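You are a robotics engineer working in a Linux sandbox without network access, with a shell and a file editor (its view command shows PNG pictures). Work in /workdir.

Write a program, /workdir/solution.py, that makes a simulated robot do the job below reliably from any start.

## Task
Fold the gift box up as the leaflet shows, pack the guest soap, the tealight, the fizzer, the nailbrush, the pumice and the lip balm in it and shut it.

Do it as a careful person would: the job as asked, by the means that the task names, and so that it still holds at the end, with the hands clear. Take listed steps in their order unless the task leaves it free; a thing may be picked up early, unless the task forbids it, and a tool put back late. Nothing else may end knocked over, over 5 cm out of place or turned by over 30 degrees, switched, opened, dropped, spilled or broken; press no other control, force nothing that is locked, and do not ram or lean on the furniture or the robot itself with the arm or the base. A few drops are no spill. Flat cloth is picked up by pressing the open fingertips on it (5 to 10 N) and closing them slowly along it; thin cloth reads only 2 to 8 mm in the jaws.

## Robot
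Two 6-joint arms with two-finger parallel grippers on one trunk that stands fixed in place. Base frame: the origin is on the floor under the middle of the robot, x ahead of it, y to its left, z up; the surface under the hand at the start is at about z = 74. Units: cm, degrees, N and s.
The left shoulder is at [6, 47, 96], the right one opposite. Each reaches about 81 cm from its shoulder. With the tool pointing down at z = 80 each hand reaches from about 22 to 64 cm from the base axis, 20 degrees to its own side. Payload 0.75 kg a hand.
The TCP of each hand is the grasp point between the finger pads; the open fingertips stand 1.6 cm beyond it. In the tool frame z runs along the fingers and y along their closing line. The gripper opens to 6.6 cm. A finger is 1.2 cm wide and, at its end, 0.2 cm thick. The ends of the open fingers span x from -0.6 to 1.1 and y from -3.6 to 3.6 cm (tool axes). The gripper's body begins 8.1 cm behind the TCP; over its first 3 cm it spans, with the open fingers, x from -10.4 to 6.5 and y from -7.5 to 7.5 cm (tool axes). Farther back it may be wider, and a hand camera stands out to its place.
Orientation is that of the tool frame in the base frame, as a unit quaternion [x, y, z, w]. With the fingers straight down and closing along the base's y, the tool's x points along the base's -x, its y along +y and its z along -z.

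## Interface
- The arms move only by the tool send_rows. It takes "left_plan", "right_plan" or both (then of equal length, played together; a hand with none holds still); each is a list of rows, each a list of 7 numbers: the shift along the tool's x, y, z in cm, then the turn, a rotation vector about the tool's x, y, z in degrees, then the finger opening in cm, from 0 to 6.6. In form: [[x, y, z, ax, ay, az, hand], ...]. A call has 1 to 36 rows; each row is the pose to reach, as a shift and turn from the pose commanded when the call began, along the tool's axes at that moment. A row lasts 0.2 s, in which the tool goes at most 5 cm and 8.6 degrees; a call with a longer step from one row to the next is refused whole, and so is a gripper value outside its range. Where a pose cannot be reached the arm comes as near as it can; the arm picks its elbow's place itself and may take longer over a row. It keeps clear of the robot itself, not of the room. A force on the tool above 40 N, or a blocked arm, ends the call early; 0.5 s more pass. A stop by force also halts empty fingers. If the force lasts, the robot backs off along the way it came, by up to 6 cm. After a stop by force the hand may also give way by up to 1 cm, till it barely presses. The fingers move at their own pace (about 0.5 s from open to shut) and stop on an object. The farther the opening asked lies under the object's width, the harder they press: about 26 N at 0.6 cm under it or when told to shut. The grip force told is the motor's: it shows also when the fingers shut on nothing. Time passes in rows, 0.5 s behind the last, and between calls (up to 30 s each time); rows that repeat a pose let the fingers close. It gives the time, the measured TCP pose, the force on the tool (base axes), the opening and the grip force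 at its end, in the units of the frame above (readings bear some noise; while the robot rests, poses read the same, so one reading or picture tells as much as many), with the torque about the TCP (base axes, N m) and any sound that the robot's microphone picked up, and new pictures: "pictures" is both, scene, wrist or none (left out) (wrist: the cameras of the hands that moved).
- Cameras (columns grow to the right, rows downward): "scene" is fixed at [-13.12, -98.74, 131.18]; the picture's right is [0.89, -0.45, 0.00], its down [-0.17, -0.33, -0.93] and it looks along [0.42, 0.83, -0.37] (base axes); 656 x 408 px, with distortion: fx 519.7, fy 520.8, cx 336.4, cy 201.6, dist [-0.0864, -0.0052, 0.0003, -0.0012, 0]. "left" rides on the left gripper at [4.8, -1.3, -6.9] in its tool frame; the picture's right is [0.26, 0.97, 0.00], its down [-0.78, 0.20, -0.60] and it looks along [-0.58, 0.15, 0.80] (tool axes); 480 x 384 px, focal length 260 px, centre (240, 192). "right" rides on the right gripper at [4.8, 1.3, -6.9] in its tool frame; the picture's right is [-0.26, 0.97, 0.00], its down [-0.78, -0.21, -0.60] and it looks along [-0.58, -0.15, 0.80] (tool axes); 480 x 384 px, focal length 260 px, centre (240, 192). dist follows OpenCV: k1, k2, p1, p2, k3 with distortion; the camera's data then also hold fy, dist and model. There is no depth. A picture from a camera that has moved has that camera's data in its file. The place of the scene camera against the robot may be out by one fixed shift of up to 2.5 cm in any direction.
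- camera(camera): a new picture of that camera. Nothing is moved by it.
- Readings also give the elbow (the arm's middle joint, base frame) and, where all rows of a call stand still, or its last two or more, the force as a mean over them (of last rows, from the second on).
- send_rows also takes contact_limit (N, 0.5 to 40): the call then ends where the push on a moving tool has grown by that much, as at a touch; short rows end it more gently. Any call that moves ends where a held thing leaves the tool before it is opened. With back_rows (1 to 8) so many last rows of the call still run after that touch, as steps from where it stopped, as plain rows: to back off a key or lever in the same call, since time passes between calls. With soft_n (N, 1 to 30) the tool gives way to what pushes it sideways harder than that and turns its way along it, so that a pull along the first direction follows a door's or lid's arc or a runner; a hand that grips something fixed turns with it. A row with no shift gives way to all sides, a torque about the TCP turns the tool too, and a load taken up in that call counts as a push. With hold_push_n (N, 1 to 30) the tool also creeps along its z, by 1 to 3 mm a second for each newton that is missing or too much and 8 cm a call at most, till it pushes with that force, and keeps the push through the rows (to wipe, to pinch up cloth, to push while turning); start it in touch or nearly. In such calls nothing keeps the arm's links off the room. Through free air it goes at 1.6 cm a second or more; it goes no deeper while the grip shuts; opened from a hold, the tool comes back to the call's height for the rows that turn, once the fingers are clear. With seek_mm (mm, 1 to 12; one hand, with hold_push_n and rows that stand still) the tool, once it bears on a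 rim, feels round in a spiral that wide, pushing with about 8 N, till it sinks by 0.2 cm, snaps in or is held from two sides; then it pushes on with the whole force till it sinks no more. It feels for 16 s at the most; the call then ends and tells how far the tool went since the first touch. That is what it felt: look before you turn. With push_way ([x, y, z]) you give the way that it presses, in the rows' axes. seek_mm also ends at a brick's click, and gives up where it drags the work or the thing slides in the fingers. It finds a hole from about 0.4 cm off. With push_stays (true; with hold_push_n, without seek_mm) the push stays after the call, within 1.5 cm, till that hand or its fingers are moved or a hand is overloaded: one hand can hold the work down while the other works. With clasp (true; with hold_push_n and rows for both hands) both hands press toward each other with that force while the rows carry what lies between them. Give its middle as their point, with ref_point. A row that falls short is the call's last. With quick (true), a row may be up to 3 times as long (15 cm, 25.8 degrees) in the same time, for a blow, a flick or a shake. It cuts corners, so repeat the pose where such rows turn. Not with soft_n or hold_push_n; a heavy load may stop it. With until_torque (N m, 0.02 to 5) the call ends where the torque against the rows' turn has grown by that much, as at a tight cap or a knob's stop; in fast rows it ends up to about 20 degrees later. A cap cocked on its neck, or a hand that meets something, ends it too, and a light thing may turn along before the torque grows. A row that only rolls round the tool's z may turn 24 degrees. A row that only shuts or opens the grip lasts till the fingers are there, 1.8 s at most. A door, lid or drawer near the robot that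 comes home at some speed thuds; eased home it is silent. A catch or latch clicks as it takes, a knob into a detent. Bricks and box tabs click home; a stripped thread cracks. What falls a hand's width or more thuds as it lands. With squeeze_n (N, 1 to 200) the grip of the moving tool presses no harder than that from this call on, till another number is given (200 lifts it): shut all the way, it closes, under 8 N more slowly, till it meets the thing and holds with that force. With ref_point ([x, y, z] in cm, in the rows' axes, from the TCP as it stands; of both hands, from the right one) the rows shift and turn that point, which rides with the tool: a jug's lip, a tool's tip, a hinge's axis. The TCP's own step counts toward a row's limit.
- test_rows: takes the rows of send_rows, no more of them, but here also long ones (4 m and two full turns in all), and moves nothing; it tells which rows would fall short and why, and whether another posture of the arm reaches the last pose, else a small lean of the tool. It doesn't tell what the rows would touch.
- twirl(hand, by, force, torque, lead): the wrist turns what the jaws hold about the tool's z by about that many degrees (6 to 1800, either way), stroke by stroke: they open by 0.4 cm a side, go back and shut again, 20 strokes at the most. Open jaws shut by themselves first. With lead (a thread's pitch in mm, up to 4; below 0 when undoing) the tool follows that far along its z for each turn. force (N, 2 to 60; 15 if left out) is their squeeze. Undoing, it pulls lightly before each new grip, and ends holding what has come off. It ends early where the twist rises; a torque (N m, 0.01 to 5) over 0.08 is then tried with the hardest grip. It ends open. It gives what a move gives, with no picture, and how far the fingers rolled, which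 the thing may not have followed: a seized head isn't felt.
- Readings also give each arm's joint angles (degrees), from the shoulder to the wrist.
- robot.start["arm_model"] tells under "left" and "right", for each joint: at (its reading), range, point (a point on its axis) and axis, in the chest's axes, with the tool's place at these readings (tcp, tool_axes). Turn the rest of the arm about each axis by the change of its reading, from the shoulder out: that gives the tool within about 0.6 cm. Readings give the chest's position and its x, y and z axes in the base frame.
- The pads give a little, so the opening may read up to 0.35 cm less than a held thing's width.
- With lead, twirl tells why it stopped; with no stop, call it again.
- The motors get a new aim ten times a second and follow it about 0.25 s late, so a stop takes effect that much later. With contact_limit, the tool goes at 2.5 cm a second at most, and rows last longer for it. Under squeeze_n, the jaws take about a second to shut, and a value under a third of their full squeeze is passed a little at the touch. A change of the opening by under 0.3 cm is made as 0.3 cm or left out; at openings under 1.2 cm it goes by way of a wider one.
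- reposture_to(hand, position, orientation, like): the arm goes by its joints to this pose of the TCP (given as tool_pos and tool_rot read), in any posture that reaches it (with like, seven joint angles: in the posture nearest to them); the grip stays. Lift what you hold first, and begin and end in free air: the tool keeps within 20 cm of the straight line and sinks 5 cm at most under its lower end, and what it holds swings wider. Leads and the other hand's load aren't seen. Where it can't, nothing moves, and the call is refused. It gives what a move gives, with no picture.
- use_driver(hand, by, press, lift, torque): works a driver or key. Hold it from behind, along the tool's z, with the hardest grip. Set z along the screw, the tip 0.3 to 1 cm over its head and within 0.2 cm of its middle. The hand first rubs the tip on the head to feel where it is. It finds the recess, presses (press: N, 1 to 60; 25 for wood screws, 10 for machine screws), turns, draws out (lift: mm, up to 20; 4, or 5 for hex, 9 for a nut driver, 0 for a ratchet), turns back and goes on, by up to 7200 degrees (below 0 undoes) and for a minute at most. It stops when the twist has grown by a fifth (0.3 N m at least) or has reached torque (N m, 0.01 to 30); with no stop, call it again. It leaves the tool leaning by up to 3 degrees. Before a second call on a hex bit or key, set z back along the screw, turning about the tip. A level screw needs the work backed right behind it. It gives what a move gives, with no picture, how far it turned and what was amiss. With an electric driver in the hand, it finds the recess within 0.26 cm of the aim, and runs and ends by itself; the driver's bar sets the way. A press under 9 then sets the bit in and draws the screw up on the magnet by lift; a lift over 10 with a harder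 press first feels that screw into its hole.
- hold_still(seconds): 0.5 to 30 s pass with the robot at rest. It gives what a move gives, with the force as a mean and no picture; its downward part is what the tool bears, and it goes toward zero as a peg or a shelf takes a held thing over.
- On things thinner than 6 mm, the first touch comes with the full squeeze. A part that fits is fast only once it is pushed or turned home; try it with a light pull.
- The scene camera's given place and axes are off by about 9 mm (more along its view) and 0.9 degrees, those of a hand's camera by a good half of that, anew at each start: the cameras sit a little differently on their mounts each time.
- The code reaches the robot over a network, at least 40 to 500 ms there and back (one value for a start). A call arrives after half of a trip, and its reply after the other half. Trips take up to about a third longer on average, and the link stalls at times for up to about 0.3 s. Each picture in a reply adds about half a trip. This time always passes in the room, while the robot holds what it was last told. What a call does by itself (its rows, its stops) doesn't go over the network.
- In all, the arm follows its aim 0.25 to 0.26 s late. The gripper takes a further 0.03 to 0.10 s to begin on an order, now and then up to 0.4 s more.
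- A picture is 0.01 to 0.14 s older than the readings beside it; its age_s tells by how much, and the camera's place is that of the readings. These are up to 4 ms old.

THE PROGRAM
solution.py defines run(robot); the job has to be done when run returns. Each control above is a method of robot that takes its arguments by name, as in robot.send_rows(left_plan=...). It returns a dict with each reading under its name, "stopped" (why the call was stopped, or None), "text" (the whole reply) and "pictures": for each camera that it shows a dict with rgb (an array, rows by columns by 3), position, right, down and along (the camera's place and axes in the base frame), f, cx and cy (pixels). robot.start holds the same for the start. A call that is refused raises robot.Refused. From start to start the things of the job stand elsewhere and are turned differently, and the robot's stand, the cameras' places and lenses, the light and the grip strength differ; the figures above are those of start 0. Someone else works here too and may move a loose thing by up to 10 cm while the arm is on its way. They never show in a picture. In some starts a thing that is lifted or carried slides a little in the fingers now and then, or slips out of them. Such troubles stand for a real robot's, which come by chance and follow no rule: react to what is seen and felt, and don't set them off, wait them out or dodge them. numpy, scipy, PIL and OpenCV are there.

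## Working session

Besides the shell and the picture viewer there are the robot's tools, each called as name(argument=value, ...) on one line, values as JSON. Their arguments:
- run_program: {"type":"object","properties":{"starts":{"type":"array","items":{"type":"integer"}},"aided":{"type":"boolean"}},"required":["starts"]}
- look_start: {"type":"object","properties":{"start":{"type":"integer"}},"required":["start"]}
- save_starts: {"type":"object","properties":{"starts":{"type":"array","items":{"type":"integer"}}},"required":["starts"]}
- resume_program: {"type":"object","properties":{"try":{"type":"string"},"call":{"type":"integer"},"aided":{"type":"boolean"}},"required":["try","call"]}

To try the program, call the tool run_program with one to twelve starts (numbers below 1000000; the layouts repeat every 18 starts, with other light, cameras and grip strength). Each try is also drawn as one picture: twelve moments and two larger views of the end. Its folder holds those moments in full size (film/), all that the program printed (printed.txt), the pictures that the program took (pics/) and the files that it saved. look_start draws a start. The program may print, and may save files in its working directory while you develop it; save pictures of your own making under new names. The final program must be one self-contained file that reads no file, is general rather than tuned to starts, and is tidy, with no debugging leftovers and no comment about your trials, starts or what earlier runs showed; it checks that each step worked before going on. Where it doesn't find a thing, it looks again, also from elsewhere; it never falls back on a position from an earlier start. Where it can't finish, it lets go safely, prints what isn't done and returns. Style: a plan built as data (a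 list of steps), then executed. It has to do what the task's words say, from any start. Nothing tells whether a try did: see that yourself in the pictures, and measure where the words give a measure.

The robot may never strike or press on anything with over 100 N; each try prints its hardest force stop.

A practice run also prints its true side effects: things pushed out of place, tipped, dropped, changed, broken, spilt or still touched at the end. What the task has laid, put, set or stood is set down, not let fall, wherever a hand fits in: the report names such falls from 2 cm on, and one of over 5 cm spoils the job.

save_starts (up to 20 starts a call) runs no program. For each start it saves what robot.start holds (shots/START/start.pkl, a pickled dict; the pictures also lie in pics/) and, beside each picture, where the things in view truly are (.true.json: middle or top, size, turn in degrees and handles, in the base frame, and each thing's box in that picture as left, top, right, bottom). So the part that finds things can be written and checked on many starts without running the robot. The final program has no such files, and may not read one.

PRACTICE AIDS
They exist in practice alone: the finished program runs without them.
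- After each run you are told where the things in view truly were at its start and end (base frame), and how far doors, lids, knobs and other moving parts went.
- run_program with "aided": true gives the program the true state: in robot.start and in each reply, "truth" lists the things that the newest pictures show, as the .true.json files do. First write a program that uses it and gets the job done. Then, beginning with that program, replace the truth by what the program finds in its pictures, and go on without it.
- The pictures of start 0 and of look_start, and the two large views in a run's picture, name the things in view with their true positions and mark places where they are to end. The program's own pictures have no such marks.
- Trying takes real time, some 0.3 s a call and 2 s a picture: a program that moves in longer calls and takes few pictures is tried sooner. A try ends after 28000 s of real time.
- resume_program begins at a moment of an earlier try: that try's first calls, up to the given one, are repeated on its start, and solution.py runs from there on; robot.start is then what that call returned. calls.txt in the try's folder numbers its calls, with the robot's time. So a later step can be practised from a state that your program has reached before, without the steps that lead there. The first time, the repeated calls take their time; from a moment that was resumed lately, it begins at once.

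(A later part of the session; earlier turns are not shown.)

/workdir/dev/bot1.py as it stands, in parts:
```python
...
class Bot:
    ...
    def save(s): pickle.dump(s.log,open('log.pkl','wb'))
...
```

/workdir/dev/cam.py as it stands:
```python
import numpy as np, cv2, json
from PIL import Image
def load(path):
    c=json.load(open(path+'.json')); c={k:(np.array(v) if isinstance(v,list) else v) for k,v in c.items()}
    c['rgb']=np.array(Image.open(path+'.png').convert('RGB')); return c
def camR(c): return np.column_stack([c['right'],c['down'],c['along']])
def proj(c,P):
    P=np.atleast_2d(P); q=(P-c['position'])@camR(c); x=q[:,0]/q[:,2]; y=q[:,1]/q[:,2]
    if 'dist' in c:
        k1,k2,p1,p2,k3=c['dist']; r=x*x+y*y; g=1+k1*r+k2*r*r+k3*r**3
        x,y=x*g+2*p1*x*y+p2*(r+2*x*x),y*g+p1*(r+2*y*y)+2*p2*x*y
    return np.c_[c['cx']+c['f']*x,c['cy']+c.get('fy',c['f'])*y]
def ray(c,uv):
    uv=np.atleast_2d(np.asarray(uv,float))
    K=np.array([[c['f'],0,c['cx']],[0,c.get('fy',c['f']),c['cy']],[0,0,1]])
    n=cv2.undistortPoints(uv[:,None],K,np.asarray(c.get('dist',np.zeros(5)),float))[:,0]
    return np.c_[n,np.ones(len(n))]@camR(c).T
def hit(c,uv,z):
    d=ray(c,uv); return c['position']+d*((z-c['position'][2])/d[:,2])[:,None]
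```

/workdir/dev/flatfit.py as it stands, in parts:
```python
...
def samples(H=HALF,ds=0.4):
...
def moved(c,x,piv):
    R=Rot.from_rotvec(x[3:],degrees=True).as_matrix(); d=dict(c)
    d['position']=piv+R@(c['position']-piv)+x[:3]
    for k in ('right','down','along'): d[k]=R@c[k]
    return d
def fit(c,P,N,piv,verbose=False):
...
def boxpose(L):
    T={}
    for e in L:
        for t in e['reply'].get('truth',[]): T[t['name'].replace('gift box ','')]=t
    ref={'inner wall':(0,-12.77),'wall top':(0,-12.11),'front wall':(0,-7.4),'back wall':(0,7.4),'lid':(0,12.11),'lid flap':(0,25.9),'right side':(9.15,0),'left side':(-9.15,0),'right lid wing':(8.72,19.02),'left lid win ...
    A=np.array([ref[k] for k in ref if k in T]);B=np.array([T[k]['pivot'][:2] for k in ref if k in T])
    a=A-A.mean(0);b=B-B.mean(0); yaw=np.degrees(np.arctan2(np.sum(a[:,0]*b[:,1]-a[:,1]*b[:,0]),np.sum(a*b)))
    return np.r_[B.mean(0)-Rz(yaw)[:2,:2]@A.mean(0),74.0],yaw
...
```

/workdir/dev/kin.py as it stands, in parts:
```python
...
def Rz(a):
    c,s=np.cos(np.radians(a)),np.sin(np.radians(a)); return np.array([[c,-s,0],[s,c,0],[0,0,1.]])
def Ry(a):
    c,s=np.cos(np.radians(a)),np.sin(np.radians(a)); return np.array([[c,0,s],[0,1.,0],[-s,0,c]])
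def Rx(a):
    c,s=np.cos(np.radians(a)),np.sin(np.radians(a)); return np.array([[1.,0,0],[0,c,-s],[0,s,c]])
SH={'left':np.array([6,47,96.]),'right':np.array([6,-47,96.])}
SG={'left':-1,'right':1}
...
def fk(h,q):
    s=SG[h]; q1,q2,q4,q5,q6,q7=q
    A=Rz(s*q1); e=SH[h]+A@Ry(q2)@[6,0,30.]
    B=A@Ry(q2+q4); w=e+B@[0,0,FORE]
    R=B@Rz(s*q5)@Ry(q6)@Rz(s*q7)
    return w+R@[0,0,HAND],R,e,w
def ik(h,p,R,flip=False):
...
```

```bash
cd /workdir; cat > dev/t3.py <<'EOF'
import sys; sys.path.insert(0,'dev')
from flatfit import *
P0,N0,I=samples()
data={}
for run in sys.argv[1:]:
    L=pickle.load(open(f'runs/{run}/log.pkl','rb')); c0,yaw=boxpose(L)
    P=P0@Rz(yaw).T+c0; N=N0@Rz(yaw).T
    for e in L:
        h=e['hand']; r=e['reply']
        if h not in r['pictures']: continue
        c=r['pictures'][h]; piv=np.array(r[h+'_tool_pos']); f=fit(c,P,N,piv)
        if f is None: continue
        x,idx,tgt,rr,sd=f
        if np.median(abs(rr))>0.32 or len(idx)<45: continue
        cc=moved(c,x,piv); k=abs(rr)<1.0; idx=idx[k]; tgt=tgt[k]
        t=proj(cc,P[idx]+0.05*np.cross([0,0,1],N[idx]))-proj(cc,P[idx]); n=np.c_[t[:,1],-t[:,0]]; n/=np.linalg.norm(n,axis=1)[:,None]
        R=Rot.from_quat(r[h+'_tool_rot']).as_matrix(); qc=ik(h,*e['cmd'][h]); q=ik(h,piv,R)
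        data.setdefault((run,h),[]).append(dict(c={k:v for k,v in c.items() if k!='rgb'},p=piv,R=R,q=q,qc=qc,dq=qc-ik(h,*e['extra'][-2]),P=P[idx],tgt=tgt,n=n,x=x,sd=sd))
pickle.dump(data,open('v/calib2.pkl','wb'))
EOF
python3 dev/t3.py 004_start2 004_start5; cat > dev/t4.py <<'EOF'
import sys; sys.path.insert(0,'dev')
from flatfit import *
data=pickle.load(open('v/calib2.pkl','rb'))
rv=lambda v:Rot.from_rotvec(v,degrees=True).as_matrix()
def grav(h,q):
    p,R,e,w=fk(h,q); s=SG[h]; A=Rz(s*q[0]); B=A@Ry(q[1]+q[2]); ax=A[:,1]; g=np.array([0,0,-1.])
    m=[((SH[h]+e)/2,0.8),((e+w)/2,0.8),(w+R[:,2]*9,0.9)]
    tq=lambda o,a,ms:sum(np.cross(x-o,g*k)@a for x,k in ms)
    return np.array([0,tq(SH[h],ax,m)/100,tq(e,ax,m[1:])/50,s*tq(w,B[:,2],m[2:])/8,tq(w,(B@Rz(s*q[3]))[:,1],m[2:])/8,0])
blocks={'q':(6,5),'camp':(3,.5),'camr':(3,1),'wp':(3,2),'wr':(3,5),'flex':(6,2),'play':(6,1),'f':(1,.02),'tp':(3,2),'tr':(3,5),'gain':(6,0.03)}
def model(h,d,v):
    q=d['q']+v.get('q',0)+v.get('flex',0)*grav(h,d['q'])+v.get('play',0)*np.sign(d['dq'])+v.get('gain',0)*(d['q']-[50,30,90,0,45,0])
    p,R,_,_=fk(h,q)
    if 'wp' in v: p=p+v['wp']
    if 'wr' in v: R=rv(v['wr'])@R
    if 'tp' in v: p=p+R@v['tp']
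    if 'tr' in v: R=R@rv(v['tr'])
    c=dict(d['c']); cp=d['R'].T@(c['position']-d['p'])+v.get('camp',0); cR=d['R'].T@camR(c)
    if 'camr' in v: cR=rv(v['camr'])@cR
    c['position']=p+R@cp; M=R@cR; c['right'],c['down'],c['along']=M.T
    if 'f' in v: c['f']=c['f']*(1+v['f'][0])
    return c,p,R
for key,D in data.items():
    h=key[1]; print(key,len(D))
    for use in (['q','camp','camr'],['wp','wr','camp','camr'],['q','camp','camr','wp'],['q','camp','camr','wp','wr'],['q','camp','camr','flex'],['q','camp','camr','flex','wp','f'],['q','camp','camr','flex','wp','play','f'],['q','camp','camr','flex','wp','gain','f']):
        def un(x):
            v={};i=0
            for k in use: v[k]=x[i:i+blocks[k][0]]*blocks[k][1]; i+=blocks[k][0]
            return v
        def res(x):
            v=un(x); return np.concatenate([np.sum((proj(model(h,d,v)[0],d['P'])-d['tgt'])*d['n'],1)*0.3 for d in D]+[x])
        o=least_squares(res,np.zeros(sum(blocks[k][0] for k in use)))
        print('  rms px %.2f'%(np.sqrt(np.mean(o.fun**2))/0.3),{k:str(x.round(2)) for k,x in un(o.x).items()})
EOF
python3 dev/t4.py | tr -d "'" | sed 's/  */ /g'
```

```text
(004_start2, left) 22
 rms px 0.95 {q: [-0.44 0.05 -0.27 -0.1 1.72 -3.75], camp: [ 0.73 -0.31 -1. ], camr: [-0.12 0.36 0.41]}
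 rms px 2.44 {wp: [-0.07 1. 1.49], wr: [ 0.67 1.09 -0.05], camp: [ 0.73 -0.08 0.52], camr: [-0.46 0.46 3.84]}
 rms px 0.82 {q: [-0.08 -0.19 0.09 -0.03 1.66 -3.75], camp: [ 0.76 -0.31 -1.06], camr: [-0.08 0.33 0.23], wp: [ 0.44 0.11 -0.08]}
 rms px 0.80 {q: [-0.05 -0.28 0.03 0.05 1.72 -3.68], camp: [ 0.76 -0.31 -1.06], camr: [-0.08 0.34 0.26], wp: [ 0.43 0.16 -0.2 ], wr: [ 0.17 -0.07 -0.02]}
 rms px 0.91 {q: [-0.44 0.39 -0.17 -0.1 1.81 -3.78], camp: [ 0.75 -0.32 -1.03], camr: [-0.12 0.32 0.38], flex: [-0. -0.27 -0.37 0.06 0.16 0. ]}
 rms px 0.79 {q: [-0.04 0.39 0.13 -0.03 1.73 -3.68], camp: [ 0.79 -0.33 -1.04], camr: [-0.08 0.28 0.24], flex: [-0. -0.18 -0.61 0.05 0.11 -0. ], wp: [0.42 0.2 0.15], f: [0.]}
 rms px 0.74 {q: [-0.02 0.4 0.1 -0.06 1.81 -3.59], camp: [ 0.75 -0.31 -1. ], camr: [-0.05 0.24 0.25], flex: [-0. -0.1 -0.64 0.09 0.04 0. ], wp: [0.44 0.16 0.2 ], play: [ 0.03 0.02 0.01 -0.03 0.03 -0.07], f: [-0.]}
 rms px 0.73 {q: [-0.11 0.02 -0.57 -0.04 1.89 -3.69], camp: [ 0.76 -0.32 -0.9 ], camr: [-0.08 0.26 0.22], flex: [-0. 0.47 0.24 0.11 0.13 -0. ], wp: [0.4 0.11 0.41], gain: [ 0.01 0.01 0.01 -0. 0. 0. ], f: [-0.]}
(004_start2, right) 20
 rms px 1.50 {q: [ 2.13 0.52 -0.49 -3.84 -1.99 -1.99], camp: [-0.1 0.5 0.06], camr: [ 0.13 0.27 -0.42]}
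 rms px 4.19 {wp: [-0.24 1.84 -1.81], wr: [-2.57 -5.3 8.21], camp: [ 0.07 0.19 -1.94], camr: [-0.43 0.41 1.93]}
 rms px 0.78 {q: [ 1.11 0.68 -0.91 -3.92 -1.95 -2.89], camp: [0.03 0.51 0.19], camr: [ 0.16 -0.05 -0.28], wp: [-0.96 0.55 -0.06]}
 rms px 0.74 {q: [ 0.91 0.65 -1.02 -3.74 -1.97 -2.68], camp: [0.04 0.5 0.23], camr: [ 0.14 -0.08 -0.28], wp: [-1.1 0.58 -0.08], wr: [-0.32 0.02 0.52]}
 rms px 1.43 {q: [ 2.12 -0.38 0.28 -3.82 -2.12 -2.02], camp: [-0.1 0.48 0.23], camr: [ 0.08 0.23 -0.4 ], flex: [ 0. 0.71 -0.63 0.04 -0.01 0. ]}
 rms px 0.73 {q: [ 1.05 1.07 -0.92 -3.88 -1.99 -2.99], camp: [0.04 0.5 0.36], camr: [ 0.16 -0.06 -0.29], flex: [ 0. -0.15 -0.33 0.2 0.27 0. ], wp: [-1.08 0.49 0.24], f: [0.]}
 rms px 0.68 {q: [ 1.08 0.95 -0.95 -3.9 -1.99 -2.97], camp: [0.02 0.46 0.38], camr: [ 0.16 -0.1 -0.31], flex: [-0. -0.12 -0.18 0.1 0.13 0. ], wp: [-1.08 0.47 0.16], play: [ 0.04 0.01 -0. 0.01 -0.04 -0.13], f: [-0.]}
 rms px 0.70 {q: [ 1.1 0.96 -1.53 -3.9 -1.92 -3. ], camp: [0.04 0.5 0.43], camr: [ 0.17 -0.08 -0.28], flex: [ 0. 0.09 0.4 -0.22 0.26 0. ], wp: [-1.07 0.46 0.32], gain: [ 0. 0. 0.01 -0.01 0. -0. ], f: [0.]}
(004_start5, left) 12
 rms px 1.30 {q: [-1.65 -1.71 1.51 6.19 -1.32 1.43], camp: [-0.16 0.35 -0.34], camr: [ 0.21 -0.02 -0.05]}
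 rms px 4.26 {wp: [ 0.1 -0.1 0.21], wr: [-4.8 5.62 14.49], camp: [-0.41 0.89 -1.39], camr: [-0.21 0.84 8.37]}
 rms px 0.99 {q: [-1.89 -0.67 0.11 6. -1.05 1.26], camp: [-0.23 0.4 -0.12], camr: [ 0.21 -0.12 -0.1 ], wp: [-0.63 0.4 0.32]}
 rms px 0.70 {q: [-1.5 -0.26 -0.1 5.29 -1.23 0.91], camp: [-0.31 0.39 -0.07], camr: [ 0.28 0. -0.12], wp: [-0.45 0.65 0.65], wr: [-0.62 0.92 1.01]}
 rms px 1.14 {q: [-1.61 -2.48 2.36 6.14 -1.45 1.48], camp: [-0.16 0.36 -0.35], camr: [ 0.25 -0.07 -0.04], flex: [ 0. 1.08 -1.23 -0.69 0.16 0. ]}
 rms px 0.80 {q: [-1.83 0.49 -0.11 6.01 -0.53 1.28], camp: [-0.46 0.47 -0.28], camr: [ 0.35 -0.09 -0.13], flex: [ 0. -0.04 -1.67 -0.59 -0.77 -0. ], wp: [-0.77 0.71 0.23], f: [-0.01]}
 rms px 0.71 {q: [-1.57 -1.01 0.99 6.03 -0.65 1.45], camp: [-0.44 0.4 -0.24], camr: [ 0.26 -0.07 -0.1 ], flex: [ 0. 0.58 -1.62 -0.35 -0.86 -0. ], wp: [-0.33 0.55 -0. ], play: [ 0.06 0.1 0.07 0.03 0.01 -0.19], f: [-0.01]}
 rms px 0.77 {q: [-1.85 0.37 -1.45 5.94 -0.36 1.33], camp: [-0.42 0.47 -0.35], camr: [ 0.29 -0.2 -0.12], flex: [ 0. 0.97 -1. -0.05 -0.21 -0. ], wp: [-0.96 0.83 0.3 ], gain: [-0. 0. 0.02 0. 0.01 -0. ], f: [-0.01]}
(004_start5, right) 21
 rms px 0.87 {q: [-0.49 -0.54 0.03 2.82 0.25 -0.6 ], camp: [ 0.12 -0.41 -0.9 ], camr: [ 0.15 -0.11 -0.04]}
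 rms px 1.67 {wp: [-0.1 0. 0.75], wr: [ 2.16 3.16 -6.04], camp: [ 0.28 -0.72 -0.5 ], camr: [ 0.37 -0.41 -4.72]}
 rms px 0.75 {q: [-0.71 -0.68 -0.21 2.78 0.4 -0.95], camp: [ 0.1 -0.42 -0.86], camr: [ 0.13 -0.11 0.14], wp: [-0.3 -0.06 -0.25]}
 rms px 0.65 {q: [-0.6 -0.54 -0.43 2.34 0.41 -1.52], camp: [ 0.11 -0.39 -0.8 ], camr: [ 0.18 -0.13 0.09], wp: [-0.28 -0.15 -0.15], wr: [ 0.15 0.77 -0.9 ]}
 rms px 0.80 {q: [-0.51 -0.71 -0.09 2.85 0.25 -0.79], camp: [ 0.1 -0.44 -0.82], camr: [ 0.08 -0.04 0.08], flex: [ 0. -0.05 0.37 0.36 0.22 0. ]}
 rms px 0.71 {q: [-0.74 -0.09 -0.49 2.79 0.33 -1.05], camp: [-0. -0.46 -0.56], camr: [ 0.1 -0.08 0.16], flex: [ 0. -0.39 0.09 0.2 0.19 -0. ], wp: [-0.39 -0.16 0.06], f: [-0.01]}
 rms px 0.66 {q: [-0.73 -0.28 -0.31 2.77 0.36 -1.01], camp: [-0.04 -0.45 -0.64], camr: [ 0.1 -0.07 0.17], flex: [ 0. -0.16 -0.08 -0. 0.13 -0. ], wp: [-0.33 -0.08 -0.03], play: [ 0.04 -0.03 -0. -0.05 0.01 0.01], f: [-0.01]}
 rms px 0.68 {q: [-0.77 -0.9 -0.25 2.77 0.4 -1.01], camp: [ 0. -0.46 -0.55], camr: [ 0.12 -0.12 0.15], flex: [0. 0.35 0.05 0.4 0.16 0. ], wp: [-0.34 -0.05 -0.04], gain: [ 0. -0. 0. 0. 0. 0.], f: [-0.01]}
```

```bash
cd /workdir; cat > dev/t5.py <<'EOF'
import sys; sys.path.insert(0,'dev')
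from flatfit import *
rv=lambda v:Rot.from_rotvec(v,degrees=True).as_matrix()
cal={('004_start2','left'):([0.76,-0.31,-1.06],[-0.08,0.34,0.26]),('004_start2','right'):([0.04,0.5,0.23],[0.14,-0.08,-0.28]),('004_start5','left'):([-0.31,0.39,-0.07],[0.28,0,-0.12]),('004_start5','right'):([0.11,-0.39,-0.8],[0.18,-0.13,0.09])}
rows=[[],[]]
for (run,h),(cp,cr) in cal.items():
    L=[e for e in pickle.load(open(f'runs/{run}/log.pkl','rb')) if h in e['reply']['pictures']]
    for k in (0,1):
        r=L[k]['reply']; c=dict(r['pictures'][h]); p=np.array(r[h+'_tool_pos']); R=Rot.from_quat(r[h+'_tool_rot']).as_matrix()
        c['position']=R.T@(c['position']-p)+cp; M=rv(cr)@R.T@camR(c); c['right'],c['down'],c['along']=M.T
        print(run,h,r[h+'_opening'],c['position']-cp,(R.T@camR(r['pictures'][h])).round(3).ravel(),c['f'])
        im=np.median([e['reply']['pictures'][h]['rgb'] for e in L[k::2]],0)
        im=(255*(im/255)**0.5).astype(np.uint8).copy()
        o=r[h+'_opening']/2
        for u in proj(c,[[x,s*o,z] for x,z in ((.6,1.6),(-.6,1.6),(0,0)) for s in(1,-1)]): cv2.circle(im,(int(u[0]),int(u[1])),2,(255,0,0),-1)
        rows[k].append(im)
Image.fromarray(np.vstack([np.hstack(r) for r in rows])).save('v/a.png')
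EOF
python3 dev/t5.py
```

```text
004_start2 left 0.0 [ 4.77 -1.26 -6.8 ] [ 0.26 -0.78 -0.58  0.97  0.21  0.15 -0.   -0.6   0.8 ] 259.9
004_start2 left 6.57 [ 4.74 -1.25 -6.8 ] [ 0.26 -0.78 -0.58  0.97  0.21  0.15 -0.   -0.6   0.8 ] 259.9
004_start2 right 0.0 [ 4.8   1.33 -7.  ] [-0.26 -0.78 -0.58  0.97 -0.21 -0.15 -0.   -0.6   0.8 ] 259.9
004_start2 right 6.57 [ 4.85  1.15 -7.  ] [-0.25 -0.78 -0.58  0.97 -0.2  -0.15 -0.   -0.6   0.8 ] 259.9
004_start5 left 0.0 [ 4.89 -1.21 -6.84] [ 0.26 -0.78 -0.58  0.97  0.2   0.15 -0.   -0.6   0.8 ] 259.9
004_start5 left 6.6 [ 4.78 -1.19 -6.79] [ 0.26 -0.78 -0.58  0.97  0.2   0.15 -0.   -0.6   0.8 ] 259.9
004_start5 right 0.0 [ 4.89  1.29 -7.02] [-0.25 -0.78 -0.58  0.97 -0.2  -0.15  0.   -0.6   0.8 ] 259.9
004_start5 right 6.57 [ 4.9   1.26 -6.94] [-0.26 -0.78 -0.58  0.97 -0.2  -0.15  0.   -0.6   0.8 ] 259.9
```

View /workdir/v/a.png

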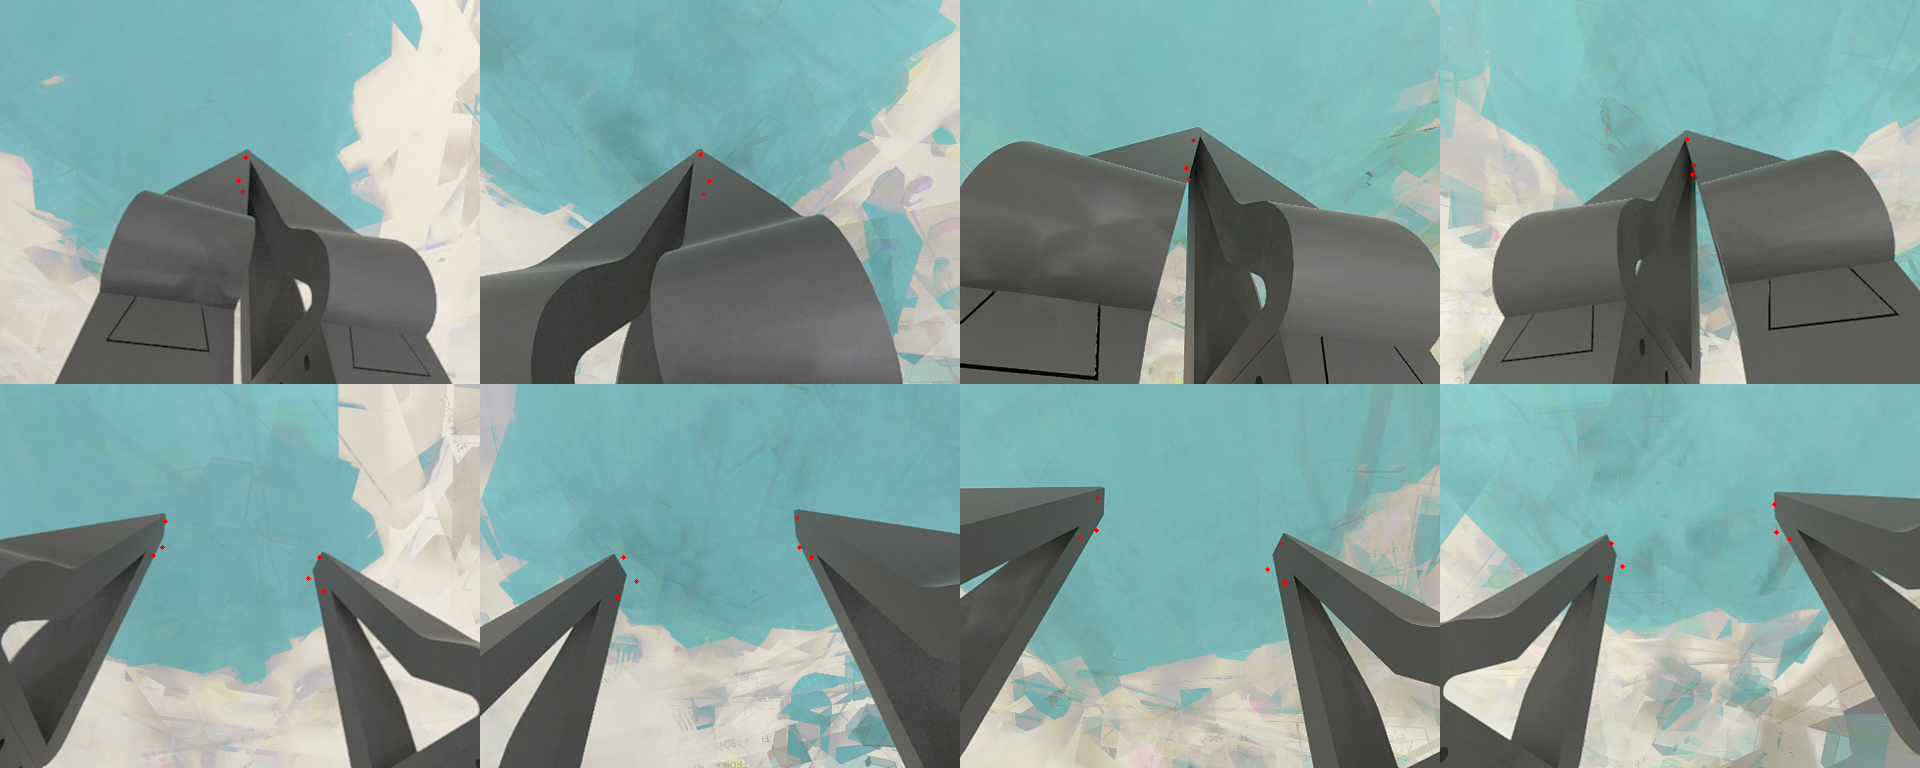

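```bash
cd /workdir; cat > dev/t6.py <<'EOF'
import sys; sys.path.insert(0,'dev')
from flatfit import *
def grav(h,q):
    p,R,e,w=fk(h,q); s=SG[h]; A=Rz(s*q[0]); B=A@Ry(q[1]+q[2]); ax=A[:,1]; g=np.array([0,0,-1.])
    m=[((SH[h]+e)/2,0.8),((e+w)/2,0.8),(w+R[:,2]*9,0.9)]
    tq=lambda o,a,ms:sum(np.cross(x-o,g*k)@a for x,k in ms)
    return np.array([0,tq(SH[h],ax,m)/100,tq(e,ax,m[1:])/50,s*tq(w,B[:,2],m[2:])/8,tq(w,(B@Rz(s*q[3]))[:,1],m[2:])/8,0])
for run in ['004_start2','004_start5']:
  L=pickle.load(open(f'runs/{run}/log.pkl','rb'))
  for h in SH:
    E=[];G=[];S=[];V=[];s=np.zeros(6);prev=None;dd=[]
    for e in L:
        if e['hand']!=h: continue
        r=e['reply']; qc=ik(h,*e['cmd'][h]); qj=np.array(r[h+'_joint angles'])[[0,1,3,4,5,6]]
        pm=np.array(r[h+'_tool_pos']);Rm=Rot.from_quat(r[h+'_tool_rot']).as_matrix()
        if e['kind']=='rows':
            for x in e['extra']:
                q=ik(h,*x); s=np.clip(s+(q-prev)/np.array([.3,.75,.6,.4,.25,.55]),-1,1); v=q-prev; prev=q
            E.append(qj-qc);G.append(grav(h,qc));S.append(s);V.append(v)
            pj,Rj,_,_=fk(h,qj); row=[*(pj-pm),*Rot.from_matrix(Rj@Rm.T).as_rotvec(degrees=True)]
            if h in r['pictures']:
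                c=r['pictures'][h]; dd.append(row+list(Rj.T@(c['position']-pj)))
        prev=qc
    E,G,S,V=map(np.array,(E,G,S,V)); print(run,h,'fk-read',np.mean(dd,0),np.std(dd,0))
    for j in range(6):
        A=np.c_[G[:,j],np.ones(len(E)),-S[:,j],V[:,j]]; x=np.linalg.lstsq(A,E[:,j],rcond=None)[0]
        A2=np.c_[G[:,j],-S[:,j]]; x2=np.linalg.lstsq(A2,E[:,j],rcond=None)[0]
        print('  ',j,x,np.std(A@x-E[:,j]).round(2),x2,np.std(A2@x2-E[:,j]).round(2),'G',G[:,j].min().round(2),G[:,j].max().round(2))
EOF
python3 dev/t6.py
```

```text
004_start2 left fk-read [ 0.03 -0.03 -0.06  0.   -0.   -0.06  4.76 -1.27 -6.87] [0.02 0.03 0.04 0.06 0.07 0.05 0.03 0.03 0.03]
   0 [ 0.   -0.02  0.29  0.05] 0.07 [0.   0.26] 0.08 G 0.0 0.0
   1 [ 2.09 -0.34  0.7  -0.09] 0.08 [1.68 0.75] 0.11 G 0.72 1.0
   2 [-3.59  2.92  0.39 -0.12] 0.23 [0.41 0.48] 0.3 G 0.63 0.82
   3 [ 0.55 -0.01  0.28 -0.06] 0.19 [0.62 0.38] 0.24 G -0.41 0.49
   4 [ 0.17  0.08  0.05 -0.07] 0.24 [0.47 0.16] 0.26 G -0.24 0.57
   5 [ 0.    0.03  0.2  -0.05] 0.22 [0.   0.38] 0.28 G 0.0 0.0
004_start2 right fk-read [ 0.04  0.03 -0.04 -0.02 -0.03  0.02  4.82  1.3  -7.06] [0.03 0.03 0.03 0.06 0.08 0.05 0.07 0.09 0.03]
   0 [0.   0.02 0.31 0.  ] 0.09 [0.   0.32] 0.09 G 0.0 0.0
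   1 [ 1.45  0.13  0.77 -0.04] 0.14 [1.6  0.81] 0.15 G 0.59 1.0
   2 [ 1.09 -0.39  0.39 -0.03] 0.16 [0.58 0.43] 0.18 G 0.55 0.8
   3 [ 0.42 -0.08  0.15 -0.06] 0.21 [0.35 0.27] 0.23 G -0.61 0.52
   4 [ 0.24 -0.03  0.08 -0.02] 0.16 [0.15 0.1 ] 0.17 G -0.34 0.62
   5 [ 0.    0.11  0.18 -0.05] 0.28 [0.   0.39] 0.33 G 0.0 0.0
004_start5 left fk-read [ 0.03 -0.03 -0.04  0.    0.01 -0.06  4.75 -1.24 -6.88] [0.03 0.02 0.03 0.06 0.07 0.06 0.07 0.07 0.04]
   0 [ 0.   -0.02  0.26 -0.01] 0.13 [0.   0.26] 0.13 G 0.0 0.0
   1 [ 1.32  0.15  0.73 -0.01] 0.13 [1.5  0.74] 0.13 G 0.61 1.0
   2 [-0.75  0.87  0.5  -0.05] 0.19 [0.53 0.49] 0.22 G 0.53 0.78
   3 [ 0.08  0.01  0.02 -0.1 ] 0.24 [0.51 0.21] 0.36 G -0.32 0.37
   4 [ 0.36  0.05  0.05 -0.06] 0.19 [0.48 0.14] 0.21 G -0.39 0.59
   5 [ 0.   -0.03  0.26 -0.04] 0.31 [0.   0.43] 0.35 G 0.0 0.0
004_start5 right fk-read [ 0.03  0.04 -0.04 -0.03 -0.01  0.03  4.83  1.25 -7.03] [0.03 0.02 0.03 0.05 0.06 0.06 0.09 0.08 0.05]
   0 [ 0.   -0.06  0.16 -0.  ] 0.12 [0.   0.16] 0.12 G 0.0 0.0
   1 [ 1.62 -0.02  0.66 -0.06] 0.19 [1.57 0.72] 0.21 G 0.58 0.97
   2 [ 0.55 -0.01  0.5  -0.03] 0.31 [0.56 0.55] 0.31 G 0.57 0.79
   3 [ 0.38 -0.05  0.01 -0.07] 0.24 [0.46 0.12] 0.27 G -0.55 0.55
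   4 [ 0.11  0.03  0.1  -0.04] 0.24 [0.07 0.16] 0.24 G -0.44 0.48
   5 [ 0.   -0.14  0.2  -0.03] 0.32 [0.  0.3] 0.34 G 0.0 0.0
```

```bash
cd /workdir; cat > dev/t7.py <<'EOF'
import sys; sys.path.insert(0,'dev')
from flatfit import *
rows=[]
for run,h in [('004_start2','left'),('004_start5','left')]:
    L=[e for e in pickle.load(open(f'runs/{run}/log.pkl','rb')) if h in e['reply']['pictures']]
    r=[]
    for k,(x0,x1) in ((1,(70,370)),(0,(160,280))):
        im=np.mean([e['reply']['pictures'][h]['rgb'] for e in L[k::2]],0)
        im=np.clip(255*(im/160)**0.7,0,255).astype(np.uint8)[95:215,x0:x1]
        r.append(cv2.resize(im,None,fx=4.5,fy=4.5,interpolation=cv2.INTER_CUBIC))
    rows.append(np.hstack(r))
Image.fromarray(np.vstack(rows)).save('v/a.png')
EOF
python3 dev/t7.py
```

```text
(no output)
```

View /workdir/v/a.png

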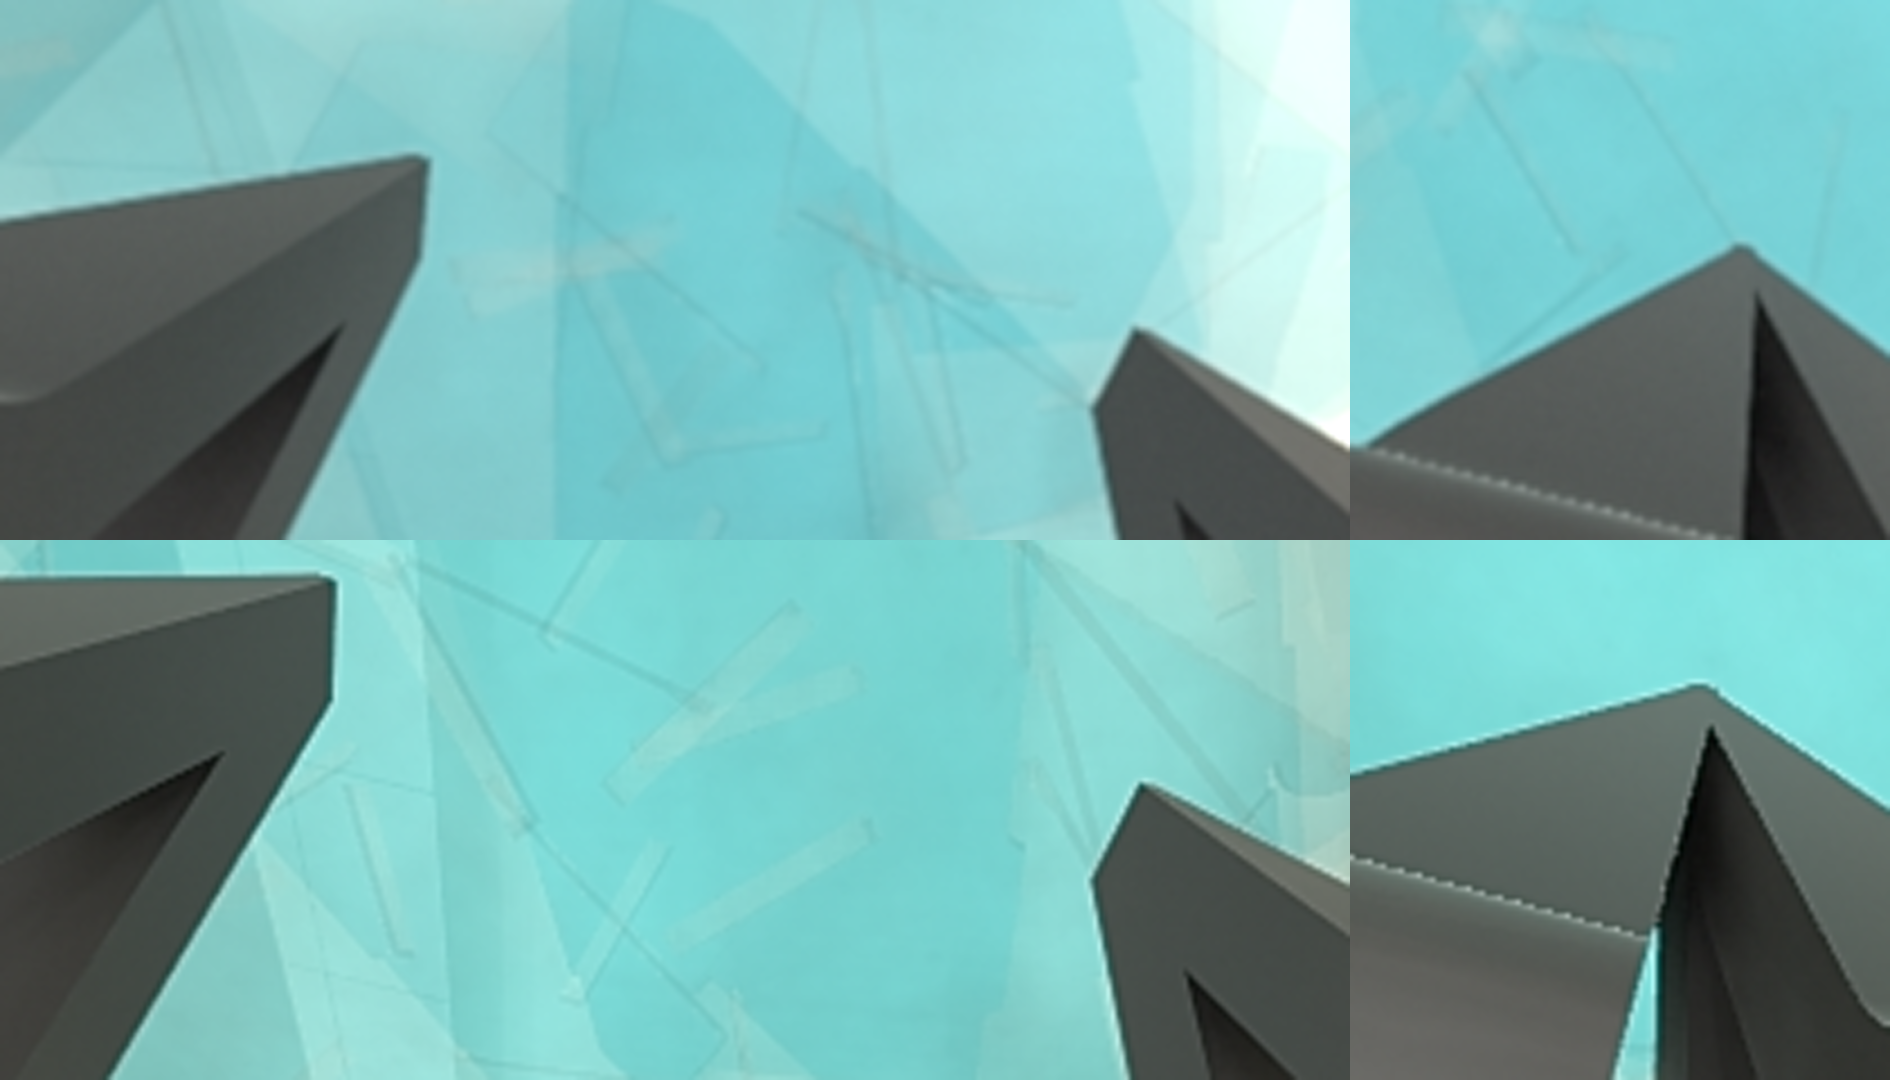

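```bash
cd /workdir; cat > dev/t8.py <<'EOF'
import sys; sys.path.insert(0,'dev')
from flatfit import *
rv=lambda v:Rot.from_rotvec(v,degrees=True).as_matrix()
cal={('004_start2','left'):([0.76,-0.31,-1.06],[-0.08,0.34,0.26]),('004_start2','right'):([0.04,0.5,0.23],[0.14,-0.08,-0.28]),('004_start5','left'):([-0.31,0.39,-0.07],[0.28,0,-0.12]),('004_start5','right'):([0.11,-0.39,-0.8],[0.18,-0.13,0.09])}
def jt(r,h): return fk(h,np.array(r[h+'_joint angles'])[[0,1,3,4,5,6]])[:2]
obs=[]; nom={h:[] for h in SH}
for (run,h),(cp,cr) in cal.items():
    L=[e['reply'] for e in pickle.load(open(f'runs/{run}/log.pkl','rb')) if h in e['reply']['pictures']]
    for r in L:
        p,R=jt(r,h); c=r['pictures'][h]; nom[h].append(np.r_[R.T@(c['position']-p),(R.T@camR(c)).ravel()])
    r=L[0]; p=np.array(r[h+'_tool_pos']); R=Rot.from_quat(r[h+'_tool_rot']).as_matrix()
    cp0=np.mean([Rot.from_quat(r[h+'_tool_rot']).as_matrix().T@(r['pictures'][h]['position']-r[h+'_tool_pos']) for r in L],0)
    obs.append((h,np.mean([r['pictures'][h]['rgb'] for r in L[1::2]],0),cp0+cp,np.array(cr),0.08,0.2))
np.set_printoptions(precision=4)
for h in SH: nom[h]=np.mean(nom[h],0); print(h,nom[h])
np.set_printoptions(precision=2)
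for i in range(18):
    d=pickle.load(open(f'shots/{i}/start.pkl','rb'))
    for h in SH: obs.append((h,d['pictures'][h]['rgb'].astype(float),np.array([4.8,1.3*SG[h],-6.9]),np.zeros(3),0.5,0.3))
def cam(o,x):
    M=rv(o[3]+x[3:]*o[5])@nom[o[0]][3:].reshape(3,3)
    return dict(position=o[2]+x[:3]*o[4],right=M[:,0],down=M[:,1],along=M[:,2],f=259.9,cx=240,cy=192)
g0=np.array([0.85,-0.15,3.3, 0.85,3.4, 2.6,4.6, -0.7,3.5])
def segs(g):
    A=[g[0],g[2],1.6];B=[g[1],g[2],1.6];A2=[g[3],g[4],1.6];D=[g[5],g[6],-2.0];C=[g[7],g[8],-3.0]
    out=[]
    for s in (1,-1):
        for a,b,n in ((A2,D,14),(B,A,6),(C,B,14)):
            a=np.array(a)*[1,s,1];b=np.array(b)*[1,s,1]
            for t in np.linspace(.15,.85,n): out.append((a+(b-a)*t,(b-a)*s))
    return np.array([o[0] for o in out]),np.array([o[1] for o in out])
X=np.zeros((len(obs),6)); g=g0.copy()
def find(o,c,P,T,W):
    uv=proj(c,P); t=proj(c,P+0.01*T)-uv; n=np.c_[t[:,1],-t[:,0]]; n/=np.linalg.norm(n,axis=1)[:,None]
    s=np.arange(-W,W+.01,.5); q=uv[:,None]+n[:,None]*s[None,:,None]-0.5
    G=map_coordinates(o[1][...,1],[q[...,1],q[...,0]],order=1,mode='nearest')
    d=(G[:,4:]-G[:,:-4])*(G[:,:-4]<85); k=d.argmax(1); ok=(d.max(1)>30)&(k>1)&(k<d.shape[1]-2); k=np.clip(k,2,d.shape[1]-3)
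    w=np.maximum(np.take_along_axis(d,k[:,None]+np.arange(-2,3),1),1e-3); off=s[k+2]+(w*np.arange(-2,3)).sum(1)/w.sum(1)*.5
    return ok,uv+n*off[:,None],n
rob=lambda r,s:np.sign(r)*np.sqrt(np.log1p((r/s)**2))
for it,W in enumerate((14,10,40,30,20,10,6,4,4)):
    use=range(4) if it<2 else range(len(obs))
    P,T=segs(g); F={i:find(obs[i],cam(obs[i],X[i]),P,T,W if (i>3 or it<2) else 5) for i in use}
    def r1(i,x,P):
        ok,tg,n=F[i]; return np.r_[rob(np.sum((proj(cam(obs[i],x),P)-tg)*n,1)*ok,max(W/8,.5)),x]
    if 2<=it<6:
        for i in use: X[i]=least_squares(lambda x:r1(i,x,P),X[i]).x
    else:
        n=len(use)
        def res(v): P,_=segs(v[:9]); return np.concatenate([r1(i,v[9+6*i:15+6*i],P) for i in use]+[(v[:9]-g0)/.5])
        sp=np.zeros((n*74+9,9+6*n)); sp[:,:9]=1
        for i in use: sp[74*i:74*i+74,9+6*i:15+6*i]=1
        o=least_squares(res,np.r_[g,X[:n].ravel()],jac_sparsity=sp,max_nfev=25); g=o.x[:9]; X[:n]=o.x[9:].reshape(-1,6)
    print(W,g)
P,T=segs(g)
for i,o in enumerate(obs):
    ok,tg,n=find(o,cam(o,X[i]),P,T,4); r=np.sum((proj(cam(o,X[i]),P)-tg)*n,1)[ok]
    if i<12 or ok.sum()<50: print(o[0],X[i,:3]*o[4],X[i,3:]*o[5],ok.sum(),np.median(abs(r)).round(2))
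print(X[4:].mean(0),X[4:].std(0))
EOF
python3 dev/t8.py
```

```text
left [ 4.7547 -1.2543 -6.8747  0.2574 -0.7748 -0.5774  0.9663  0.2066  0.1535  0.0004 -0.5975  0.8019]
right [ 4.8238  1.2727 -7.0456 -0.2557 -0.7752 -0.5777  0.9668 -0.205  -0.1527 -0.     -0.5975  0.8019]
14 [ 0.91 -0.07  3.27  0.93  3.35  1.71  4.7  -1.49  3.66]
10 [ 0.86 -0.07  3.27  0.89  3.51  1.67  4.95 -1.62  3.69]
40 [ 0.86 -0.07  3.27  0.89  3.51  1.67  4.95 -1.62  3.69]
30 [ 0.86 -0.07  3.27  0.89  3.51  1.67  4.95 -1.62  3.69]
20 [ 0.86 -0.07  3.27  0.89  3.51  1.67  4.95 -1.62  3.69]
10 [ 0.86 -0.07  3.27  0.89  3.51  1.67  4.95 -1.62  3.69]
6 [ 0.88 -0.07  3.27  0.87  3.55  1.62  5.05 -1.69  3.71]
4 [ 0.77 -0.07  3.27  0.87  3.55  1.63  5.03 -1.68  3.71]
4 [ 0.86 -0.07  3.27  0.87  3.56  1.63  5.04 -1.68  3.71]
left [-0.01  0.02  0.03] [ 0.03  0.18 -0.15] 68 0.04
right [-0.02  0.    0.21] [-0.14  0.09  0.21] 68 0.06
left [ 0.05 -0.01 -0.28] [-0.09 -0.06  0.28] 68 0.12
right [-0.04  0.01  0.08] [0.03 0.01 0.05] 68 0.1
left [-0.56  0.43  0.61] [-0.16 -0.15 -0.24] 67 0.14
right [-0.05  0.05  0.41] [-0.15  0.09  0.22] 68 0.12
left [-0.55  0.04  1.04] [ 0.13 -0.17 -0.22] 68 0.11
right [-0.39  0.05  0.27] [-0.1  -0.42  0.5 ] 68 0.11
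left [ 0.68 -0.26 -0.9 ] [-0.01  0.51  0.05] 65 0.1
right [-0.   0.5  0.4] [0.1  0.02 0.07] 66 0.11
left [ 0.04 -0.29 -0.05] [ 0.14 -0.09  0.18] 68 0.14
right [-0.27  0.09 -0.17] [-0.04 -0.16 -0.07] 67 0.09
[ 0.16  0.18  0.14  0.06 -0.03  0.12] [0.84 0.67 1.2  0.68 0.67 0.74]
```

```bash
cd /workdir; sed -i "s/q=ik(h,piv,R)$/q=np.array(r[h+'_joint angles'])[[0,1,3,4,5,6]]/" dev/t3.py; python3 dev/t3.py 004_start2 004_start5; cat > dev/t4.py <<'EOF'
import sys; sys.path.insert(0,'dev')
from flatfit import *
data=pickle.load(open('v/calib2.pkl','rb'))
rv=lambda v:Rot.from_rotvec(v,degrees=True).as_matrix()
def grav(h,q):
    p,R,e,w=fk(h,q); s=SG[h]; A=Rz(s*q[0]); B=A@Ry(q[1]+q[2]); ax=A[:,1]; g=np.array([0,0,-1.])
    m=[((SH[h]+e)/2,0.8),((e+w)/2,0.8),(w+R[:,2]*9,0.9)]
    tq=lambda o,a,ms:sum(np.cross(x-o,g*k)@a for x,k in ms)
    return np.array([0,tq(SH[h],ax,m)/100,tq(e,ax,m[1:])/50,s*tq(w,B[:,2],m[2:])/8,tq(w,(B@Rz(s*q[3]))[:,1],m[2:])/8,0])
blocks={'q':(6,5),'camp':(3,.5),'camr':(3,.5),'wp':(3,1),'wr':(3,1),'br':(2,1),'flex':(6,1),'play':(6,.3),'f':(1,.02),'len':(3,.5),'gain':(6,0.02),'k':(1,.05),'c':(2,3),'tw':(4,1)}
CR={h:np.array([[-.2565*SG[h],-.775,-.5775],[.9665,-.2058*SG[h],-.1531*SG[h]],[0,-.5975,.8019]]) for h in SH}
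def model(h,d,v):
    q=d['q']+v.get('q',0)+v.get('flex',0)*grav(h,d['q'])+v.get('play',0)*np.sign(d['dq'])+v.get('gain',0)*(d['q']-[50,30,90,0,45,0])
    s=SG[h]; l=v.get('len',np.zeros(3)); tw=v.get('tw',np.zeros(4))
    A=Rz(s*q[0])@Rx(tw[0])@Ry(q[1]); p=A@[6,0,30+l[0]]; A=A@Rx(tw[1])@Ry(q[2]); p=p+A@[0,0,30+l[1]]; R=A@Rz(s*q[3])@Rx(tw[2])@Ry(q[4])@Rx(tw[3])@Rz(s*q[5]); p=p+R@[0,0,20+l[2]]
    if 'br' in v: B=rv([*v['br'],0]); p=B@p; R=B@R
    p=p+SH[h]+v.get('wp',0)
    if 'wr' in v: R=rv(v['wr'])@R
    c=dict(d['c']); cp=np.array([4.8,1.3*s,-6.9])+v['camp']; cR=rv(v['camr'])@CR[h]
    c['position']=p+R@cp; M=R@cR; c['right'],c['down'],c['along']=M.T
    if 'f' in v: c['f']=c['f']*(1+v['f'][0])
    if 'k' in v: c['dist']=[v['k'][0],0,0,0,0]
    if 'c' in v: c['cx']=c['cx']+v['c'][0]; c['cy']=c['cy']+v['c'][1]
    return c,p,R
B=['q','camp','camr','wp']
for extra in ([],['wr'],['br'],['len'],['flex'],['play'],['gain'],['tw'],['f','k','c'],['br','play'],['br','play','flex','len']):
    use=B+extra; print(extra)
    for key,D in data.items():
        h=key[1]
        def un(x):
            v={};i=0
            for k in use: v[k]=x[i:i+blocks[k][0]]*blocks[k][1]; i+=blocks[k][0]
            return v
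        def res(x):
            v=un(x); return np.concatenate([np.sum((proj(model(h,d,v)[0],d['P'])-d['tgt'])*d['n'],1)*0.3 for d in D]+[x])
        o=least_squares(res,np.zeros(sum(blocks[k][0] for k in use)),method='lm')
        print('  rms px %.2f'%(np.sqrt(np.mean(o.fun**2))/0.3),{k:str(x.round(2)) for k,x in un(o.x).items() if k in extra or k=='wp'})
EOF
python3 dev/t4.py | tr -d "'" | sed 's/  */ /g'
```

```text
[]
 rms px 0.89 {wp: [ 0.54 0.1 -0.01]}
 rms px 0.96 {wp: [-1.14 0.44 -0.01]}
 rms px 0.85 {wp: [-0.54 0.46 -0.05]}
 rms px 0.77 {wp: [-0.32 -0.24 -0.1 ]}
[wr]
 rms px 0.85 {wp: [ 0.53 0.15 -0.15], wr: [ 0.22 -0.19 -0.15]}
 rms px 0.90 {wp: [-1.34 0.5 -0.03], wr: [-0.43 0.02 0.77]}
 rms px 0.72 {wp: [-0.5 0.59 0.11], wr: [-0.25 0.61 0.46]}
 rms px 0.71 {wp: [-0.34 -0.28 0. ], wr: [ 0.08 0.47 -0.36]}
[br]
 rms px 0.82 {wp: [ 0.47 0.16 -0.13], br: [ 0.09 -0.32]}
 rms px 0.87 {wp: [-1.12 0.54 0.16], br: [-0.64 0.65]}
 rms px 0.70 {wp: [-0.36 0.53 0.03], br: [-0.12 0.61]}
 rms px 0.73 {wp: [-0.26 -0.22 0.08], br: [-0.12 0.35]}
[len]
 rms px 0.84 {wp: [0.32 0.32 0.19], len: [ 0.26 0.2 -0.49]}
 rms px 0.90 {wp: [-1.4 0.25 0.35], len: [0.01 0.26 0.16]}
 rms px 0.81 {wp: [-0.72 0.56 -0.22], len: [ 0.33 0.12 -0.09]}
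 rms px 0.74 {wp: [-0.43 -0.39 -0.02], len: [ 0.09 0.13 -0.36]}
[flex]
 rms px 0.88 {wp: [0.52 0.14 0.12], flex: [ 0. -0.18 -0.13 0.03 0.04 0. ]}
 rms px 0.87 {wp: [-1.28 0.37 0.48], flex: [ 0. -0.22 -0.18 0.33 0.56 0. ]}
 rms px 0.78 {wp: [-0.65 0.6 0.03], flex: [ 0. -0.19 -0.93 -0.47 -0.24 0. ]}
 rms px 0.76 {wp: [-0.39 -0.31 0.11], flex: [ 0. -0.23 -0.03 0.05 0.13 0. ]}
[play]
 rms px 0.81 {wp: [0.56 0.1 0.1 ], play: [ 0.05 0.05 0.03 -0.01 0.04 -0. ]}
 rms px 0.83 {wp: [-1.23 0.42 0.08], play: [ 0.06 0.03 0.02 0.01 -0.03 -0.18]}
 rms px 0.76 {wp: [-0.32 0.43 -0.02], play: [ 0.03 0.12 0.1 0.06 0. -0.17]}
 rms px 0.74 {wp: [-0.29 -0.21 -0.01], play: [ 0.03 -0.01 0. -0.04 0. 0.03]}
[gain]
 rms px 0.86 {wp: [0.58 0.03 0.11], gain: [ 0.01 0.01 0.01 -0. 0. 0. ]}
 rms px 0.89 {wp: [-1.23 0.38 0.32], gain: [ 0. -0. -0. -0. -0. -0.]}
 rms px 0.74 {wp: [-0.76 0.69 -0.04], gain: [-0. 0.01 0.01 0. 0.01 -0. ]}
 rms px 0.75 {wp: [-0.32 -0.19 -0.1 ], gain: [ 0. 0. 0. -0. -0. -0.]}
[tw]
 rms px 0.87 {wp: [0.63 0.17 0.06], tw: [ 0.15 -0.13 0.08 -0.05]}
 rms px 0.85 {wp: [-0.94 0.2 -0.06], tw: [-0.21 0.25 -0.06 0.04]}
 rms px 0.76 {wp: [-0.43 0.62 0.16], tw: [-0.14 -0.18 -0.49 0.67]}
 rms px 0.75 {wp: [-0.29 -0.27 -0.09], tw: [0.09 0.06 0.01 0.02]}
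[f, k, c]
 rms px 0.87 {wp: [ 0.53 0.09 -0.03], f: [-0.], k: [0.01], c: [-0.81 -0.43]}
 rms px 0.92 {wp: [-1.12 0.5 0.1 ], f: [0.], k: [0.01], c: [ 0.07 -1.54]}
 rms px 0.81 {wp: [-0.43 0.44 -0.08], f: [-0.01], k: [0.], c: [ 1.7 -2.03]}
 rms px 0.73 {wp: [-0.34 -0.22 -0.15], f: [-0.01], k: [0.01], c: [-0.65 -0.27]}
[br, play]
 rms px 0.75 {wp: [ 0.48 0.2 -0.02], br: [-0.11 -0.46], play: [ 0.05 0.04 0.04 -0.01 0.03 0.02]}
 rms px 0.78 {wp: [-1.19 0.46 0.21], br: [-0.53 0.63], play: [ 0.04 0.04 0.02 0.05 -0.04 -0.14]}
 rms px 0.63 {wp: [-0.19 0.54 0.06], br: [-0.26 0.43], play: [ 0.02 0.08 0.06 0.07 0.02 -0.14]}
 rms px 0.71 {wp: [-0.26 -0.23 0.11], br: [0.07 0.26], play: [ 0.03 -0. 0. -0.04 -0.01 -0.02]}
[br, play, flex, len]
 rms px 0.72 {wp: [0.23 0.47 0.23], br: [-0.49 -0.72], play: [ 0.04 0.05 0.04 -0.02 0.02 0.02], flex: [ 0. -0.3 0.09 0.22 0.04 0. ], len: [ 0.23 0.16 -0.46]}
 rms px 0.73 {wp: [-1.17 0.56 0.43], br: [-0.69 0.7 ], play: [ 0.04 0.02 0. 0.04 -0.04 -0.13], flex: [ 0. 1. -0.08 -0.02 0.15 0. ], len: [-0.22 0.33 0.22]}
 rms px 0.61 {wp: [-0.3 0.54 -0.28], br: [-0.3 0.4], play: [ 0.02 0.08 0.05 0.07 0.01 -0.13], flex: [ 0. -0.32 0. 0.11 0.09 0. ], len: [ 0.29 -0.16 -0.18]}
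 rms px 0.66 {wp: [-0.42 -0.43 0.25], br: [0.15 0.31], play: [ 0.02 -0.02 -0.01 -0.05 -0.02 -0.03], flex: [ 0. 0.38 0.03 -0.19 0.03 0. ], len: [ 0.03 0.32 -0.37]}
```

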